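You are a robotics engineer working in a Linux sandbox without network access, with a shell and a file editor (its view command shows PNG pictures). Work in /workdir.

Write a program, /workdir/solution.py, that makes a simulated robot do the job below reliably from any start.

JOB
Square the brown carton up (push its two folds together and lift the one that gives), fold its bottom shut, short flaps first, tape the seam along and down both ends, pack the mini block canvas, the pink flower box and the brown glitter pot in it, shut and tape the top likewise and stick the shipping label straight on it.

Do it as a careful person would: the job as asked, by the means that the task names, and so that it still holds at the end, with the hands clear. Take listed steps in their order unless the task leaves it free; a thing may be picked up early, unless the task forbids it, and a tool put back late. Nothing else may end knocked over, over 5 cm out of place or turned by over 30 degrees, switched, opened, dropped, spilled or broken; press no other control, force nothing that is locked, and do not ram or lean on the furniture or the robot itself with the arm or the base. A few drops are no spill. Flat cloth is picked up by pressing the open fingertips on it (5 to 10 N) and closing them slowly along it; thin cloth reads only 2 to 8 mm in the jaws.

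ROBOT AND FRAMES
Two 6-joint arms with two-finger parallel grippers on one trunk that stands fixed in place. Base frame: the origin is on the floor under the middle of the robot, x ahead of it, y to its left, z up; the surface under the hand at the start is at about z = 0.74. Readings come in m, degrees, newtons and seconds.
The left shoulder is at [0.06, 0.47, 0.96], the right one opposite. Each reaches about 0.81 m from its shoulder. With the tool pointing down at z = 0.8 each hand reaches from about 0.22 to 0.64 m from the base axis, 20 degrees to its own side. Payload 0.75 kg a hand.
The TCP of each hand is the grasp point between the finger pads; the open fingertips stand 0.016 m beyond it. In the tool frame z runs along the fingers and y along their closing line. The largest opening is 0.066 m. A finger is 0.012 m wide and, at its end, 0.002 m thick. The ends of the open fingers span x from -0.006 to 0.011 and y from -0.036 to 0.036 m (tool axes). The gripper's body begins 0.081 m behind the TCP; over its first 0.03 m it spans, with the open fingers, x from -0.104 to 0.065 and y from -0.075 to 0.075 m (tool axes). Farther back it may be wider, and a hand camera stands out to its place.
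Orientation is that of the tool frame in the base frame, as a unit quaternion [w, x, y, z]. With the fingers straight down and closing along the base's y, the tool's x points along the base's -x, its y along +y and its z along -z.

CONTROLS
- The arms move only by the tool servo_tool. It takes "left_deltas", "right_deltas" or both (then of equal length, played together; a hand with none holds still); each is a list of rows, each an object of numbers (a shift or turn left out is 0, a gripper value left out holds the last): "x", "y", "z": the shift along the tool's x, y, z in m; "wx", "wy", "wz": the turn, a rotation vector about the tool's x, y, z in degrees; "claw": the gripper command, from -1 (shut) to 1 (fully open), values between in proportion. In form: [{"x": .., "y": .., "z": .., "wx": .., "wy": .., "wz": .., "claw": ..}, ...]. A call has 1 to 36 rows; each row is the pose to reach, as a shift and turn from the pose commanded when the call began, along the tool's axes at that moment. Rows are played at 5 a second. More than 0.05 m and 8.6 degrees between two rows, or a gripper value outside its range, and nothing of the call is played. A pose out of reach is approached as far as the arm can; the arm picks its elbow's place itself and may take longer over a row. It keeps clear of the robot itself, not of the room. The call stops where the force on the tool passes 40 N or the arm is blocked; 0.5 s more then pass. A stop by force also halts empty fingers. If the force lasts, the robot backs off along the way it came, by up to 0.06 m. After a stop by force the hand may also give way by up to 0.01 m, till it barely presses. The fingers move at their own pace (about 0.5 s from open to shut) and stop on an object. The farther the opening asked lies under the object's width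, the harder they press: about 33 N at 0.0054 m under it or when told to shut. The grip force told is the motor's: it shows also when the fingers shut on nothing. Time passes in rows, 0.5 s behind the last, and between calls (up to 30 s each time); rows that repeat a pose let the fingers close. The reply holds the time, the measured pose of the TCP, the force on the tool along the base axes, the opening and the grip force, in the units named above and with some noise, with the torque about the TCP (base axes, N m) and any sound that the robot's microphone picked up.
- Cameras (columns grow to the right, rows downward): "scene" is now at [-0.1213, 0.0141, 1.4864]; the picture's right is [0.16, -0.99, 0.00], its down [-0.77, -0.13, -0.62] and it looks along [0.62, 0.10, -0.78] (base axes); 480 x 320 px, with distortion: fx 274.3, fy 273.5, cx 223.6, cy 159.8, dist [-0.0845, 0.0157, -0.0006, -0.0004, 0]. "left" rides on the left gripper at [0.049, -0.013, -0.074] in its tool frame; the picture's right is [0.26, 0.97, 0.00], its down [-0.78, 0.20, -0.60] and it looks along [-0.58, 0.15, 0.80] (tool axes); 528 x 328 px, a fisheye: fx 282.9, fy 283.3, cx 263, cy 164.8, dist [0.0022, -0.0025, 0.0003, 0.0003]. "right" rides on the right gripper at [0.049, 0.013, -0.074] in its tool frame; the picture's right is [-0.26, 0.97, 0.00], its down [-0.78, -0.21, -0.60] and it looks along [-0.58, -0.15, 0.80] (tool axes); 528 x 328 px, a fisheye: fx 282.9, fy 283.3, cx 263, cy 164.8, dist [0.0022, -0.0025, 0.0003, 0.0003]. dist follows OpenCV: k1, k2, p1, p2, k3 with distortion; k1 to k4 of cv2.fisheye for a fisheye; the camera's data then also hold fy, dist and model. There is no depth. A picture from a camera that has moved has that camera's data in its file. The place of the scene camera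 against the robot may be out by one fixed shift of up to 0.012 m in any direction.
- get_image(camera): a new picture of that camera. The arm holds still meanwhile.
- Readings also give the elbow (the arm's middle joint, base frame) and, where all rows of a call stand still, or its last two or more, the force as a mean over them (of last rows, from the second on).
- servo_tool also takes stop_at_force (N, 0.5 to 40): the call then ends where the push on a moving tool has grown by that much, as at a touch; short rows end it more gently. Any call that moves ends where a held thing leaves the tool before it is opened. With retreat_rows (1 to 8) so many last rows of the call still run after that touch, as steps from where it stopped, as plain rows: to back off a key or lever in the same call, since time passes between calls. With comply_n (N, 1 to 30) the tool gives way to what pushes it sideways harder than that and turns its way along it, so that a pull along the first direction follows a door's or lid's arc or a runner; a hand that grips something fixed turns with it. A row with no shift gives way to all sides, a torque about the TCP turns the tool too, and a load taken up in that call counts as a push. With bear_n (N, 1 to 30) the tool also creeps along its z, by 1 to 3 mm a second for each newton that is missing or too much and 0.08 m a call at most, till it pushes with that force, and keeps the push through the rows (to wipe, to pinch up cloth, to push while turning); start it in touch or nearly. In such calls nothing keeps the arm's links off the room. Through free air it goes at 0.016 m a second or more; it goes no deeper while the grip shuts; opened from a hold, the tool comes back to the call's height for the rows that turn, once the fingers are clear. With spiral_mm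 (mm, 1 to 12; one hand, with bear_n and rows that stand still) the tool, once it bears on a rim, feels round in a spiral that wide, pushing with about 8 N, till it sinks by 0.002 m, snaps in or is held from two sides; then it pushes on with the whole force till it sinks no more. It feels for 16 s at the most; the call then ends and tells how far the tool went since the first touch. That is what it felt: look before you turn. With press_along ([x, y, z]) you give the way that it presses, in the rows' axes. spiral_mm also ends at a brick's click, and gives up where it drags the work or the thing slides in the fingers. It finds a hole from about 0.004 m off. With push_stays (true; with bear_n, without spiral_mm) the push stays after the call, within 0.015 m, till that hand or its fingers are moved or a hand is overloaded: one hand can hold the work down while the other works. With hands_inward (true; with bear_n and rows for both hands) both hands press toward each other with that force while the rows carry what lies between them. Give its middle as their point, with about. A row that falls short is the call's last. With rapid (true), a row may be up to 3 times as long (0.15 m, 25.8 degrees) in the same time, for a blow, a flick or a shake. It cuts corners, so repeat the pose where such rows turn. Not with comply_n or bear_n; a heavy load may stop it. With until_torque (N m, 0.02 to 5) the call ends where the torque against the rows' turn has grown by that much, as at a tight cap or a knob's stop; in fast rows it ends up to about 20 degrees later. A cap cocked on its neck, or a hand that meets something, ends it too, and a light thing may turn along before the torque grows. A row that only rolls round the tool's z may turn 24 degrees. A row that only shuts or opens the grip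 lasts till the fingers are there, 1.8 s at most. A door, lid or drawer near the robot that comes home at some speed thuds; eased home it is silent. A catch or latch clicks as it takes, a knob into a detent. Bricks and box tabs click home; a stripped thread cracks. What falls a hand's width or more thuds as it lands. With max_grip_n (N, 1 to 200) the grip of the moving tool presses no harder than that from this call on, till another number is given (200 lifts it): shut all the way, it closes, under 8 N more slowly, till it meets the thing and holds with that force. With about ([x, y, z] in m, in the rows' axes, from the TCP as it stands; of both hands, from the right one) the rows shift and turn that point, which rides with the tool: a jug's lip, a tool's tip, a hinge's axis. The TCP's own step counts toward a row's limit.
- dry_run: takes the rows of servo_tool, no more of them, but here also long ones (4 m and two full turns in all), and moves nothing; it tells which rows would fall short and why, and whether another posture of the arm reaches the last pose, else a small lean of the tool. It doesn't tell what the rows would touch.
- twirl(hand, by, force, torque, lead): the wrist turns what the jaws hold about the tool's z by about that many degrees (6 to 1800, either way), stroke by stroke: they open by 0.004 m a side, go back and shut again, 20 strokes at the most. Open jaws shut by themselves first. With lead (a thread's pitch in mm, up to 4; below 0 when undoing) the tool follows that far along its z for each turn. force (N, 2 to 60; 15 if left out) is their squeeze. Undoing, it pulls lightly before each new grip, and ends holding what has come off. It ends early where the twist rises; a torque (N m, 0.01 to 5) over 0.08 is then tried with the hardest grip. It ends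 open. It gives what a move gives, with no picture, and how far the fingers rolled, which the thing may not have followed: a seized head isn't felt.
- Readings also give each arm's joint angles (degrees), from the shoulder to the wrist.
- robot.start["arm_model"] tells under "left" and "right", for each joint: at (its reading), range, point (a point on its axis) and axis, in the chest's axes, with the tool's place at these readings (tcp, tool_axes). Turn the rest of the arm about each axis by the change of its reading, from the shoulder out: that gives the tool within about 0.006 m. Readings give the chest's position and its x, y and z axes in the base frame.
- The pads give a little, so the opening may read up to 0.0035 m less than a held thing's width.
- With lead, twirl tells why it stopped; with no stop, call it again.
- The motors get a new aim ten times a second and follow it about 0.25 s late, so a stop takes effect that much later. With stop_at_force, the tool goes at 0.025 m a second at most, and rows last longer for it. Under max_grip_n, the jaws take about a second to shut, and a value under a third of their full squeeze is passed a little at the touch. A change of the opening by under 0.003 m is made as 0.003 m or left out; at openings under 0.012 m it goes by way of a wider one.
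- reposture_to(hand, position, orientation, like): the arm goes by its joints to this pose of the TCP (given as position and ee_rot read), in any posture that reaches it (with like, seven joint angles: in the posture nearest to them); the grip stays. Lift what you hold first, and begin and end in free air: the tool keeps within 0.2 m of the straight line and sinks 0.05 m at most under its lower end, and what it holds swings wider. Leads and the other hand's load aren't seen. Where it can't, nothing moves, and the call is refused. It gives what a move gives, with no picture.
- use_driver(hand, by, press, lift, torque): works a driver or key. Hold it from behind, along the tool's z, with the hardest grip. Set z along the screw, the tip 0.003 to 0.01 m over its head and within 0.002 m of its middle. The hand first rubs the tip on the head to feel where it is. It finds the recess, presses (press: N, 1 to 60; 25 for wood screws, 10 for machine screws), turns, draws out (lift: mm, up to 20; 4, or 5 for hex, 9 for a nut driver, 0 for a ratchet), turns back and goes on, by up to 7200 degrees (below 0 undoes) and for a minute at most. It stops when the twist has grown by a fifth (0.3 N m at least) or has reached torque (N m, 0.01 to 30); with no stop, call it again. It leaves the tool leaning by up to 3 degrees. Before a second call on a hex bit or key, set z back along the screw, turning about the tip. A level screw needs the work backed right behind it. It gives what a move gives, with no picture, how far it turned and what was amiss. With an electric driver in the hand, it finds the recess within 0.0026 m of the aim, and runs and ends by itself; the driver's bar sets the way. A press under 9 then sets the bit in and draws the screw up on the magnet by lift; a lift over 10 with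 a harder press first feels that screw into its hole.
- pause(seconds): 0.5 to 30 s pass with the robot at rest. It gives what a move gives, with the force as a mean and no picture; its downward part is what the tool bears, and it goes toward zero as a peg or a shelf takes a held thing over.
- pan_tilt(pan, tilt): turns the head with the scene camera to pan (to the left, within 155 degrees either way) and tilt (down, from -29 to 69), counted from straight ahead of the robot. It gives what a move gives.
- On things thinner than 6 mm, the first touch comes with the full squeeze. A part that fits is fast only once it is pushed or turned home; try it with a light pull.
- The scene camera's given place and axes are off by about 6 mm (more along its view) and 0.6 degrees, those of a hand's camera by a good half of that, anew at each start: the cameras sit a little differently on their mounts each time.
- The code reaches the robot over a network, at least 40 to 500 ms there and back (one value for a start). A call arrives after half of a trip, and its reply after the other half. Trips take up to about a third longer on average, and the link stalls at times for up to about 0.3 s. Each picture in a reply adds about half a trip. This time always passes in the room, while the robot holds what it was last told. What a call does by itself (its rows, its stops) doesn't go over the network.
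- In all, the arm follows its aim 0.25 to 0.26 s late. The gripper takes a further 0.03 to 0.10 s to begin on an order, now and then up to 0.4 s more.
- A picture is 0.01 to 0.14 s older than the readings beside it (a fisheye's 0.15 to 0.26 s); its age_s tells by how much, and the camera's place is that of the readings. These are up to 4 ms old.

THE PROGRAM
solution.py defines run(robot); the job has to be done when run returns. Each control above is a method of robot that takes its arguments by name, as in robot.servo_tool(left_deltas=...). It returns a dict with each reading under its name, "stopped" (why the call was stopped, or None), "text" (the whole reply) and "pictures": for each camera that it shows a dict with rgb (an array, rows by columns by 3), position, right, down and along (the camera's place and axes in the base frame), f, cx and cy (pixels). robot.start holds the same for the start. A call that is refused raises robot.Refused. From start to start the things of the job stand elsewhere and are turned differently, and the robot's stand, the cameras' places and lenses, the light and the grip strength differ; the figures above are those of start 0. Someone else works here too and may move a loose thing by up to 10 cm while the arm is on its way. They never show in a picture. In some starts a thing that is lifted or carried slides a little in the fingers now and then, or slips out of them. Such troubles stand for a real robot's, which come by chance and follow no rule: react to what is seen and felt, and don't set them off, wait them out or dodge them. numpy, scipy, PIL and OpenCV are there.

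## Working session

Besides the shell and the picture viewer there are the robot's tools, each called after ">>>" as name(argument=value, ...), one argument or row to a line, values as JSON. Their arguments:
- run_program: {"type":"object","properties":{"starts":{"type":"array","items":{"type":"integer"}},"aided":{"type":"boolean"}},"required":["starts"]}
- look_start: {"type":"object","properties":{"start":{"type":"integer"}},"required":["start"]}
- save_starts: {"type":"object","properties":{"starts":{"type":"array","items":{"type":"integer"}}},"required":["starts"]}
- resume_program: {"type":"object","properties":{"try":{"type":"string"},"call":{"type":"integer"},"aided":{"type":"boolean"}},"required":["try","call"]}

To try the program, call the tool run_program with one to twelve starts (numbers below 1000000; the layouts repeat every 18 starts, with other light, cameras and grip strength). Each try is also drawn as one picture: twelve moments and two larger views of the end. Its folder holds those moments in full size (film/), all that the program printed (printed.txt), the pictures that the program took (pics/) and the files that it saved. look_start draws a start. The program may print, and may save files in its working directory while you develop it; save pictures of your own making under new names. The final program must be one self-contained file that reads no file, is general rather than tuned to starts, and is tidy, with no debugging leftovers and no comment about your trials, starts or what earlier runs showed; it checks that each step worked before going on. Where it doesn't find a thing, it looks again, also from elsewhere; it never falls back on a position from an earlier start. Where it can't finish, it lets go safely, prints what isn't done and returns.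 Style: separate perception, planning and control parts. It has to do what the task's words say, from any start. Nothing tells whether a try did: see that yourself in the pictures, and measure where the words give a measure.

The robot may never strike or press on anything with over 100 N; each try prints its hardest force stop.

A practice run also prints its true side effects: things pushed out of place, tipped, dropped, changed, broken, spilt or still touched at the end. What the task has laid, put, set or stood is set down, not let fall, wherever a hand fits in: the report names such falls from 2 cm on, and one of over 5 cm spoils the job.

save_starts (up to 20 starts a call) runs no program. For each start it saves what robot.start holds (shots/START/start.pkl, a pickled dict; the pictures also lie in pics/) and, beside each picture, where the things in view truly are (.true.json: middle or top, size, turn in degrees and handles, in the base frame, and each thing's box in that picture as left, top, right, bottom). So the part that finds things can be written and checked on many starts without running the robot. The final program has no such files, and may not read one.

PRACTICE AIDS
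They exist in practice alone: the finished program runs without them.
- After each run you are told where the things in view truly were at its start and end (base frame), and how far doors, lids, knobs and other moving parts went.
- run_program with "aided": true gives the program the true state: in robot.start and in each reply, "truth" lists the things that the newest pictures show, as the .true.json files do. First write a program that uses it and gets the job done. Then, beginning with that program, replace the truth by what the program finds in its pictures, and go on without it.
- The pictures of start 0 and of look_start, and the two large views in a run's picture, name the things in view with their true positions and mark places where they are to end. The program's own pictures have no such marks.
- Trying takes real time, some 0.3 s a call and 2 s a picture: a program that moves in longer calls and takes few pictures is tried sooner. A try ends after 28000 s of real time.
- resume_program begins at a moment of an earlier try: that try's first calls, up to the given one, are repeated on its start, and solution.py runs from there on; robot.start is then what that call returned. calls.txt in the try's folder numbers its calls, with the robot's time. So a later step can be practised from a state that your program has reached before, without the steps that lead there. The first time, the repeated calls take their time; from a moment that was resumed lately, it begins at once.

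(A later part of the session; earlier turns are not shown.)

>>> run_program(
  starts=[45,24,113,177,144,109],
  aided=true,
)

```text
start 45: the program ran to its end; ended at 1250 s after 675 calls; force stops 0; side effects: none; picture: runs/123_start45/film.png
truly, at the start (base frame, m): brown carton middle [0.435, -0.09, 0.742], turned -90.0 degrees; mini block canvas middle [0.35, 0.1, 0.757], turned -87.0 degrees; brown carton inside top [0.385, -0.09, 0.823], turned -90.0 degrees; pink flower box middle [0.408, 0.21, 0.757], turned -159.0 degrees; brown glitter pot middle [0.517, 0.065, 0.76], turned 143.0 degrees; shipping label middle [0.545, 0.175, 0.815], turned -90.0 degrees; brown carton left bottom flap middle [0.343, -0.06, 0.748], turned to 0.0 degrees (shut 90.0, open 0.0); brown carton front bottom flap middle [0.339, -0.09, 0.742], turned to 0.0 degrees (shut 90.0, open 0.0); brown carton left wall middle [0.435, -0.06, 0.748], turned to 2.0 degrees (shut 90.0, open 0.0); brown carton back bottom flap middle [0.339, -0.25, 0.751], turned to 0.0 degrees (shut 90.0, open 0.0); brown carton back wall middle [0.435, -0.25, 0.751], turned to 178.0 degrees (shut 90.0, open 0.0); brown carton left top flap middle [0.527, -0.06, 0.748], turned to 0.0 degrees (shut 90.0, open 0.0); brown carton front top flap middle [0.531, -0.09, 0.742], turned to 0.0 degrees (shut 90.0, open 0.0); brown carton back top flap middle [0.531, -0.25, 0.751], turned to 0.0 degrees (shut 90.0, open 0.0); label feeder middle [0.571, 0.175, 0.777], turned -90.0 degrees
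truly, at the end (base frame, m): brown carton middle [0.463, -0.157, 0.797], turned -68.0 degrees; shipping label middle [0.357, -0.201, 0.855], turned -156.0 degrees; red tape gun middle [0.466, -0.51, 0.769], turned 9.0 degrees; brown carton right top flap middle [0.414, -0.258, 0.843], turned to 98.4 degrees (shut 90.0, open 0.0); brown carton right wall middle [0.431, -0.294, 0.797], turned to 87.6 degrees (shut 90.0, open 0.0); brown carton back top flap middle [0.351, -0.209, 0.853], turned to 90.4 degrees (shut 90.0, open 0.0); brown carton back wall middle [0.314, -0.225, 0.797], turned to 92.4 degrees (shut 90.0, open 0.0); label feeder middle [0.571, 0.175, 0.777], turned -90.0 degrees; brown carton front top flap middle [0.425, -0.172, 0.853], turned to 90.4 degrees (shut 90.0, open 0.0); brown carton left top flap middle [0.362, -0.124, 0.846], turned to 93.7 degrees (shut 90.0, open 0.0); brown carton left wall middle [0.345, -0.087, 0.797], turned to 87.6 degrees (shut 90.0, open 0.0)
truly, parts that move: brown carton left bottom flap turns from 90 (shut) to 0 (open) degrees: 0 at the start, 0 to 164.2 on the way, 89.8 at the end; brown carton front bottom flap turns from 90 (shut) to 0 (open) degrees: 0 at the start, -0.4 to 90.5 on the way, 90 at the end; brown carton left wall turns from 90 (shut) to 0 (open) degrees: 2 at the start, 2 to 135 on the way, 87.6 at the end; brown carton back bottom flap turns from 90 (shut) to 0 (open) degrees: 0 at the start, -1.1 to 90.4 on the way, 90.1 at the end; brown carton back wall turns from 90 (shut) to 0 (open) degrees: 178 at the start, 45 to 178 on the way, 92.4 at the end; brown carton left top flap turns from 90 (shut) to 0 (open) degrees: 0 at the start, 0 to 162.9 on the way, 93.7 at the end; brown carton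 front top flap turns from 90 (shut) to 0 (open) degrees: 0 at the start, -0.4 to 90.4 on the way, 90.4 at the end; brown carton back top flap turns from 90 (shut) to 0 (open) degrees: 0 at the start, -1.8 to 90.5 on the way, 90.4 at the end
trouble: the hands have no room or no reach for it

start 24: the program ran to its end; ended at 1435 s after 712 calls; force stops 0; side effects: none; picture: runs/123_start24/film.png
truly, at the start (base frame, m): brown carton middle [0.375, -0.003, 0.742], turned -90.0 degrees; mini block canvas middle [0.35, 0.185, 0.757], turned 127.0 degrees; brown carton inside top [0.326, -0.004, 0.823], turned -90.0 degrees; pink flower box middle [0.322, 0.303, 0.757], turned -160.0 degrees; brown glitter pot middle [0.572, 0.075, 0.76], turned 75.0 degrees; shipping label middle [0.581, 0.219, 0.815], turned -87.0 degrees; brown carton left bottom flap middle [0.283, 0.026, 0.748], turned to 0.0 degrees (shut 90.0, open 0.0); brown carton front bottom flap middle [0.279, -0.004, 0.742], turned to 0.0 degrees (shut 90.0, open 0.0); brown carton left wall middle [0.375, 0.027, 0.748], turned to 2.0 degrees (shut 90.0, open 0.0); brown carton back bottom flap middle [0.28, -0.164, 0.751], turned to 0.0 degrees (shut 90.0, open 0.0); brown carton back wall middle [0.377, -0.163, 0.751], turned to 178.0 degrees (shut 90.0, open 0.0); brown carton left top flap middle [0.467, 0.027, 0.748], turned to 0.0 degrees (shut 90.0, open 0.0); brown carton front top flap middle [0.472, -0.003, 0.742], turned to 0.0 degrees (shut 90.0, open 0.0); brown carton back top flap middle [0.473, -0.163, 0.751], turned to 0.0 degrees (shut 90.0, open 0.0); label feeder middle [0.607, 0.221, 0.777], turned -87.0 degrees
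truly, at the end (base frame, m): brown carton middle [0.46, -0.175, 0.797], turned -69.0 degrees; shipping label middle [0.351, -0.213, 0.855], turned -159.0 degrees; brown carton right top flap middle [0.41, -0.274, 0.844], turned to 96.7 degrees (shut 90.0, open 0.0); brown carton right wall middle [0.425, -0.312, 0.797], turned to 87.6 degrees (shut 90.0, open 0.0); brown carton back top flap middle [0.348, -0.225, 0.853], turned to 90.4 degrees (shut 90.0, open 0.0); red tape gun middle [0.481, -0.404, 0.769], turned -8.0 degrees; brown carton back wall middle [0.31, -0.24, 0.797], turned to 92.4 degrees (shut 90.0, open 0.0); brown carton front top flap middle [0.422, -0.189, 0.853], turned to 90.4 degrees (shut 90.0, open 0.0); label feeder middle [0.607, 0.22, 0.777], turned -86.0 degrees; brown carton left top flap middle [0.361, -0.14, 0.845], turned to 96.0 degrees (shut 90.0, open 0.0); brown carton left wall middle [0.345, -0.103, 0.797], turned to 87.6 degrees (shut 90.0, open 0.0)
truly, parts that move: brown carton left bottom flap turns from 90 (shut) to 0 (open) degrees: 0 at the start, 0 to 165.5 on the way, 89.7 at the end; brown carton front bottom flap turns from 90 (shut) to 0 (open) degrees: 0 at the start, -0.2 to 90.5 on the way, 90 at the end; brown carton left wall turns from 90 (shut) to 0 (open) degrees: 2 at the start, 2 to 135 on the way, 87.6 at the end; brown carton back bottom flap turns from 90 (shut) to 0 (open) degrees: 0 at the start, -1 to 90.5 on the way, 90 at the end; brown carton back wall turns from 90 (shut) to 0 (open) degrees: 178 at the start, 45 to 178 on the way, 92.4 at the end; brown carton left top flap turns from 90 (shut) to 0 (open) degrees: 0 at the start, 0 to 163.9 on the way, 96 at the end; brown carton front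 top flap turns from 90 (shut) to 0 (open) degrees: 0 at the start, -0.8 to 90.4 on the way, 90.4 at the end; brown carton back top flap turns from 90 (shut) to 0 (open) degrees: 0 at the start, -1.8 to 90.5 on the way, 90.4 at the end
trouble: the tape is not all on

start 113: the program ran to its end; ended at 1587 s after 678 calls; force stops 0; side effects: none; picture: runs/123_start113/film.png
truly, at the start (base frame, m): mini block canvas middle [0.339, 0.051, 0.757], turned -9.0 degrees; brown carton inside top [0.344, -0.128, 0.823], turned -96.0 degrees; pink flower box middle [0.368, 0.184, 0.757], turned 142.0 degrees; brown glitter pot middle [0.496, 0.029, 0.76], turned 166.0 degrees; shipping label middle [0.578, 0.177, 0.815], turned -83.0 degrees; brown carton back wall middle [0.377, -0.292, 0.751], turned to 178.0 degrees (shut 90.0, open 0.0); brown carton left wall middle [0.397, -0.103, 0.748], turned to 2.0 degrees (shut 90.0, open 0.0); brown carton front bottom flap middle [0.298, -0.123, 0.742], turned to 0.0 degrees (shut 90.0, open 0.0); brown carton left bottom flap middle [0.305, -0.094, 0.748], turned to 0.0 degrees (shut 90.0, open 0.0); brown carton back bottom flap middle [0.281, -0.282, 0.751], turned to 0.0 degrees (shut 90.0, open 0.0); brown carton front top flap middle [0.489, -0.143, 0.742], turned to 0.0 degrees (shut 90.0, open 0.0); brown carton left top flap middle [0.489, -0.112, 0.748], turned to 0.0 degrees (shut 90.0, open 0.0); brown carton back top flap middle [0.473, -0.302, 0.751], turned to 0.0 degrees (shut 90.0, open 0.0); carton leaflet middle [0.691, -0.123, 0.873], turned -90.0 degrees; red tape gun middle [0.448, -0.487, 0.769], turned 15.0 degrees
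truly, at the end (base frame, m): brown carton middle [0.461, -0.159, 0.797], turned -67.0 degrees; shipping label middle [0.347, -0.202, 0.855], turned -157.0 degrees; red tape gun middle [0.452, -0.477, 0.769], turned 11.0 degrees; brown carton right top flap middle [0.413, -0.259, 0.844], turned to 97.3 degrees (shut 90.0, open 0.0); brown carton right wall middle [0.429, -0.296, 0.797], turned to 88.5 degrees (shut 90.0, open 0.0); brown carton back top flap middle [0.349, -0.21, 0.853], turned to 90.5 degrees (shut 90.0, open 0.0); brown carton back wall middle [0.312, -0.225, 0.797], turned to 91.5 degrees (shut 90.0, open 0.0); brown carton front top flap middle [0.424, -0.175, 0.853], turned to 90.5 degrees (shut 90.0, open 0.0); label feeder middle [0.604, 0.18, 0.777], turned -83.0 degrees; brown carton left top flap middle [0.36, -0.126, 0.845], turned to 95.5 degrees (shut 90.0, open 0.0); brown carton left wall middle [0.344, -0.089, 0.797], turned to 88.5 degrees (shut 90.0, open 0.0)
truly, parts that move: brown carton back wall turns from 90 (shut) to 0 (open) degrees: 178 at the start, 45 to 178 on the way, 91.5 at the end; brown carton left wall turns from 90 (shut) to 0 (open) degrees: 2 at the start, 2 to 135 on the way, 88.5 at the end; brown carton front bottom flap turns from 90 (shut) to 0 (open) degrees: 0 at the start, -0.4 to 90.6 on the way, 90 at the end; brown carton left bottom flap turns from 90 (shut) to 0 (open) degrees: 0 at the start, 0 to 169.4 on the way, 89.7 at the end; brown carton back bottom flap turns from 90 (shut) to 0 (open) degrees: 0 at the start, -0.7 to 90.6 on the way, 90 at the end; brown carton front top flap turns from 90 (shut) to 0 (open) degrees: 0 at the start, -0.1 to 90.5 on the way, 90.5 at the end; brown carton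 left top flap turns from 90 (shut) to 0 (open) degrees: 0 at the start, 0 to 162.7 on the way, 95.5 at the end; brown carton back top flap turns from 90 (shut) to 0 (open) degrees: 0 at the start, -1.8 to 90.6 on the way, 90.5 at the end

start 177: the program ran to its end; ended at 1323 s after 639 calls; force stops 0; side effects: none; picture: runs/123_start177/film.png
truly, at the start (base frame, m): brown carton middle [0.425, -0.116, 0.742], turned -74.0 degrees; mini block canvas middle [0.351, 0.064, 0.757], turned -97.0 degrees; brown carton inside top [0.377, -0.129, 0.823], turned -74.0 degrees; pink flower box middle [0.327, 0.185, 0.757], turned -151.0 degrees; brown glitter pot middle [0.449, 0.071, 0.76], turned 72.0 degrees; shipping label middle [0.533, 0.184, 0.815], turned -79.0 degrees; brown carton left bottom flap middle [0.328, -0.112, 0.748], turned to 0.0 degrees (shut 90.0, open 0.0); brown carton front bottom flap middle [0.332, -0.142, 0.742], turned to 0.0 degrees (shut 90.0, open 0.0); brown carton left wall middle [0.417, -0.087, 0.748], turned to 2.0 degrees (shut 90.0, open 0.0); brown carton back bottom flap middle [0.375, -0.296, 0.751], turned to 0.0 degrees (shut 90.0, open 0.0); brown carton left top flap middle [0.506, -0.062, 0.748], turned to 0.0 degrees (shut 90.0, open 0.0); brown carton front top flap middle [0.518, -0.09, 0.742], turned to 0.0 degrees (shut 90.0, open 0.0); brown carton back wall middle [0.468, -0.27, 0.751], turned to 178.0 degrees (shut 90.0, open 0.0); label feeder middle [0.558, 0.189, 0.777], turned -79.0 degrees; brown carton back top flap middle [0.561, -0.243, 0.751], turned to 0.0 degrees (shut 90.0, open 0.0)
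truly, at the end (base frame, m): brown carton middle [0.464, -0.16, 0.797], turned -69.0 degrees; shipping label middle [0.356, -0.2, 0.855], turned -158.0 degrees; red tape gun middle [0.452, -0.513, 0.769], turned 5.0 degrees; brown carton right top flap middle [0.414, -0.259, 0.844], turned to 96.8 degrees (shut 90.0, open 0.0); brown carton right wall middle [0.43, -0.297, 0.797], turned to 87.6 degrees (shut 90.0, open 0.0); brown carton back top flap middle [0.352, -0.21, 0.853], turned to 90.4 degrees (shut 90.0, open 0.0); brown carton back wall middle [0.314, -0.225, 0.797], turned to 92.4 degrees (shut 90.0, open 0.0); label feeder middle [0.558, 0.189, 0.777], turned -79.0 degrees; brown carton front top flap middle [0.426, -0.174, 0.853], turned to 90.4 degrees (shut 90.0, open 0.0); brown carton left top flap middle [0.365, -0.125, 0.844], turned to 97.9 degrees (shut 90.0, open 0.0); brown carton left wall middle [0.348, -0.088, 0.797], turned to 87.6 degrees (shut 90.0, open 0.0)
truly, parts that move: brown carton left bottom flap turns from 90 (shut) to 0 (open) degrees: 0 at the start, 0 to 168.3 on the way, 89.7 at the end; brown carton front bottom flap turns from 90 (shut) to 0 (open) degrees: 0 at the start, -0.2 to 90.6 on the way, 90 at the end; brown carton left wall turns from 90 (shut) to 0 (open) degrees: 2 at the start, 2 to 135 on the way, 87.6 at the end; brown carton back bottom flap turns from 90 (shut) to 0 (open) degrees: 0 at the start, -0.7 to 90.4 on the way, 90.1 at the end; brown carton left top flap turns from 90 (shut) to 0 (open) degrees: 0 at the start, 0 to 164.5 on the way, 97.9 at the end; brown carton front top flap turns from 90 (shut) to 0 (open) degrees: 0 at the start, -2 to 90.5 on the way, 90.4 at the end; brown carton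 back wall turns from 90 (shut) to 0 (open) degrees: 178 at the start, 45 to 178 on the way, 92.4 at the end; brown carton back top flap turns from 90 (shut) to 0 (open) degrees: 0 at the start, -1.8 to 90.5 on the way, 90.4 at the end

start 144: the program ran to its end; ended at 1565 s after 874 calls; force stops 0; side effects: none; picture: runs/123_start144/film.png
truly, at the start (base frame, m): brown carton middle [0.422, -0.118, 0.742], turned -86.0 degrees; mini block canvas middle [0.333, 0.07, 0.757], turned -72.0 degrees; brown carton inside top [0.373, -0.122, 0.823], turned -86.0 degrees; pink flower box middle [0.364, 0.203, 0.757], turned -141.0 degrees; brown glitter pot middle [0.497, 0.037, 0.76], turned -91.0 degrees; shipping label middle [0.49, 0.184, 0.815], turned -94.0 degrees; brown carton left bottom flap middle [0.328, -0.095, 0.748], turned to 0.0 degrees (shut 90.0, open 0.0); brown carton front bottom flap middle [0.326, -0.125, 0.742], turned to 0.0 degrees (shut 90.0, open 0.0); brown carton left wall middle [0.42, -0.088, 0.748], turned to 2.0 degrees (shut 90.0, open 0.0); brown carton back bottom flap middle [0.339, -0.285, 0.751], turned to 0.0 degrees (shut 90.0, open 0.0); brown carton back wall middle [0.435, -0.277, 0.751], turned to 178.0 degrees (shut 90.0, open 0.0); brown carton left top flap middle [0.512, -0.081, 0.748], turned to 0.0 degrees (shut 90.0, open 0.0); brown carton front top flap middle [0.519, -0.111, 0.742], turned to 0.0 degrees (shut 90.0, open 0.0); label feeder middle [0.516, 0.183, 0.777], turned -94.0 degrees; brown carton back top flap middle [0.531, -0.27, 0.751], turned to 0.0 degrees (shut 90.0, open 0.0); carton leaflet middle [0.728, -0.131, 0.873], turned -94.0 degrees
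truly, at the end (base frame, m): brown carton middle [0.463, -0.174, 0.797], turned -68.0 degrees; shipping label middle [0.355, -0.214, 0.855], turned -158.0 degrees; brown carton right top flap middle [0.413, -0.274, 0.846], turned to 93.7 degrees (shut 90.0, open 0.0); brown carton right wall middle [0.429, -0.312, 0.797], turned to 87.7 degrees (shut 90.0, open 0.0); brown carton back top flap middle [0.351, -0.226, 0.853], turned to 90.3 degrees (shut 90.0, open 0.0); label feeder middle [0.516, 0.183, 0.777], turned -94.0 degrees; brown carton back wall middle [0.313, -0.241, 0.797], turned to 92.3 degrees (shut 90.0, open 0.0); red tape gun middle [0.536, -0.464, 0.769], turned -7.0 degrees; brown carton front top flap middle [0.425, -0.189, 0.853], turned to 90.4 degrees (shut 90.0, open 0.0); brown carton left top flap middle [0.363, -0.141, 0.846], turned to 94.8 degrees (shut 90.0, open 0.0)
truly, parts that move: brown carton left bottom flap turns from 90 (shut) to 0 (open) degrees: 0 at the start, 0 to 163.8 on the way, 89.7 at the end; brown carton front bottom flap turns from 90 (shut) to 0 (open) degrees: 0 at the start, -0.3 to 90.4 on the way, 90.1 at the end; brown carton left wall turns from 90 (shut) to 0 (open) degrees: 2 at the start, 2 to 135 on the way, 87.7 at the end; brown carton back bottom flap turns from 90 (shut) to 0 (open) degrees: 0 at the start, -0.1 to 90.5 on the way, 90 at the end; brown carton back wall turns from 90 (shut) to 0 (open) degrees: 178 at the start, 45 to 178 on the way, 92.3 at the end; brown carton left top flap turns from 90 (shut) to 0 (open) degrees: 0 at the start, -0.1 to 163 on the way, 94.8 at the end; brown carton front top flap turns from 90 (shut) to 0 (open) degrees: 0 at the start, -0.1 to 90.4 on the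 way, 90.4 at the end; brown carton back top flap turns from 90 (shut) to 0 (open) degrees: 0 at the start, -1.8 to 90.4 on the way, 90.3 at the end
trouble: the right hand gets no hold of the tape gun
trouble: the right hand does not get to [ 0.32 -0.5   1.02]

start 109: the program ran to its end; ended at 1353 s after 683 calls; force stops 0; side effects: none; picture: runs/123_start109/film.png
truly, at the start (base frame, m): brown carton middle [0.413, -0.122, 0.742], turned -94.0 degrees; mini block canvas middle [0.299, 0.066, 0.757], turned -100.0 degrees; brown carton inside top [0.363, -0.119, 0.823], turned -94.0 degrees; pink flower box middle [0.326, 0.215, 0.757], turned 162.0 degrees; brown glitter pot middle [0.41, 0.093, 0.76], turned -63.0 degrees; shipping label middle [0.556, 0.092, 0.815], turned -69.0 degrees; brown carton left bottom flap middle [0.323, -0.086, 0.748], turned to 0.0 degrees (shut 90.0, open 0.0); brown carton front bottom flap middle [0.317, -0.116, 0.742], turned to 0.0 degrees (shut 90.0, open 0.0); brown carton left wall middle [0.415, -0.092, 0.748], turned to 2.0 degrees (shut 90.0, open 0.0); brown carton back bottom flap middle [0.306, -0.275, 0.751], turned to 0.0 degrees (shut 90.0, open 0.0); brown carton back wall middle [0.402, -0.282, 0.751], turned to 178.0 degrees (shut 90.0, open 0.0); brown carton left top flap middle [0.507, -0.099, 0.748], turned to 0.0 degrees (shut 90.0, open 0.0); brown carton front top flap middle [0.509, -0.129, 0.742], turned to 0.0 degrees (shut 90.0, open 0.0); label feeder middle [0.58, 0.102, 0.777], turned -69.0 degrees; brown carton back top flap middle [0.498, -0.289, 0.751], turned to 0.0 degrees (shut 90.0, open 0.0); carton leaflet middle [0.666, -0.206, 0.873], turned -90.0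 degrees
truly, at the end (base frame, m): brown carton middle [0.457, -0.172, 0.797], turned -68.0 degrees; shipping label middle [0.349, -0.212, 0.855], turned -159.0 degrees; red tape gun middle [0.409, -0.525, 0.769], turned 10.0 degrees; brown carton right top flap middle [0.408, -0.272, 0.843], turned to 98.1 degrees (shut 90.0, open 0.0); brown carton right wall middle [0.425, -0.309, 0.797], turned to 87.7 degrees (shut 90.0, open 0.0); brown carton back top flap middle [0.346, -0.224, 0.853], turned to 90.4 degrees (shut 90.0, open 0.0); brown carton back wall middle [0.308, -0.239, 0.797], turned to 92.3 degrees (shut 90.0, open 0.0); brown carton front top flap middle [0.42, -0.187, 0.853], turned to 90.4 degrees (shut 90.0, open 0.0); brown carton left top flap middle [0.357, -0.139, 0.843], turned to 98.0 degrees (shut 90.0, open 0.0); label feeder middle [0.581, 0.102, 0.777], turned -69.0 degrees
truly, parts that move: brown carton left bottom flap turns from 90 (shut) to 0 (open) degrees: 0 at the start, 0 to 162.7 on the way, 89.7 at the end; brown carton front bottom flap turns from 90 (shut) to 0 (open) degrees: 0 at the start, -0.3 to 90.5 on the way, 90 at the end; brown carton left wall turns from 90 (shut) to 0 (open) degrees: 2 at the start, 2 to 135 on the way, 87.7 at the end; brown carton back bottom flap turns from 90 (shut) to 0 (open) degrees: 0 at the start, -1.1 to 90.5 on the way, 90 at the end; brown carton back wall turns from 90 (shut) to 0 (open) degrees: 178 at the start, 45 to 178 on the way, 92.3 at the end; brown carton left top flap turns from 90 (shut) to 0 (open) degrees: 0 at the start, 0 to 168.8 on the way, 98 at the end; brown carton front top flap turns from 90 (shut) to 0 (open) degrees: 0 at the start, -0.6 to 90.5 on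 the way, 90.4 at the end; brown carton back top flap turns from 90 (shut) to 0 (open) degrees: 0 at the start, -1.8 to 90.5 on the way, 90.4 at the end
```

```bash
cd /workdir && ls && wc -l src/*.py
```

```text
__pycache__
all.sh
an1.py
an2.py
an3.py
an4.py
an5.py
an6.py
build.sh
calib_design.py
calls.py
chk.py
data.py
dev
e.py
ed.py
exp
fe.py
fitc.py
fitj.py
grab.py
last.sh
lay.py
lg.sh
log.txt
mk.sh
mont.py
old
pics
r3.py
r4.py
r5.py
r6.py
reach.py
reach2.py
res.sh
res2.sh
runs
sh.sh
sheet.py
shots
show.sh
sim.py
solution.py
src
start0
t.sh
t_arms.py
t_at.py
t_c3.py
t_c4.py
t_c5.py
t_c6.py
t_cal.py
t_cal2.py
t_cal3.py
t_cal4.py
t_cal5.py
t_can.py
t_can2.py
t_dim.py
t_drag.py
t_ex.py
t_ex2.py
t_ex3.py
t_ex4.py
t_ex5.py
t_find.py
t_fing.py
t_fl.py
t_flap.py
t_free.py
t_g5.py
t_gap.py
t_gun.py
t_gun2.py
t_gun3.py
t_gun4.py
t_hh.py
t_hug.py
t_in.py
t_lab.py
t_lead.py
t_lead2.py
t_lt.py
t_lw.py
t_m2.py
t_map.py
t_mask.py
t_ov.py
t_pick.py
t_plan.py
t_plan2.py
t_plan3.py
t_plan4.py
t_plan5.py
t_rec.py
t_room.py
t_room2.py
t_rt.py
t_seam.py
t_seam2.py
t_seam3.py
t_see.py
t_see2.py
t_see3.py
t_shot.py
t_sq.py
t_st.py
t_tail.py
t_x.py
t_x2.py
tl.sh
tools.py
tt.py
v
   263 src/base.py
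   193 src/bot.py
   729 src/job.py
   162 src/route.py
   386 src/sight.py
   271 src/things.py
   504 src/ways.py
  2508 total
```

```bash
cd /workdir && cat sh.sh && ls runs | tail -8 && grep -n -i "trouble\|no hold\|does not get\|not all on\|no room" runs/123_start*/log.txt | cut -c1-220
```

```text
#!/bin/bash
# sh.sh RUN from-pattern [width]: compact log from a pattern on
awk "/$2/,0" runs/$1/log.txt | sed 's/  */ /g; s/\. / /g; s/\.\]/]/g; s/\[ /[/g; s/0\.0/.0/g; s/0\.\([1-9]\)/.\1/g; s/stopped in //; s/; the comm.*//; s/ bw=92//; s/ [lr]w=88//g' | grep -v "left the tool" | cut -c1-${3:-100}
122_start24
122_start45
123_start109
123_start113
123_start144
123_start177
123_start24
123_start45
runs/123_start144/log.txt:91:TROUBLE n=302 t=538 the right hand gets no hold of the tape gun
runs/123_start144/log.txt:156:TROUBLE n=399 t=703 the right hand does not get to [ 0.32 -0.5   1.02]
runs/123_start24/log.txt:262:TROUBLE n=583 t=1186 the tape is not all on
runs/123_start45/log.txt:180:TROUBLE n=431 t=797 the hands have no room or no reach for it
```

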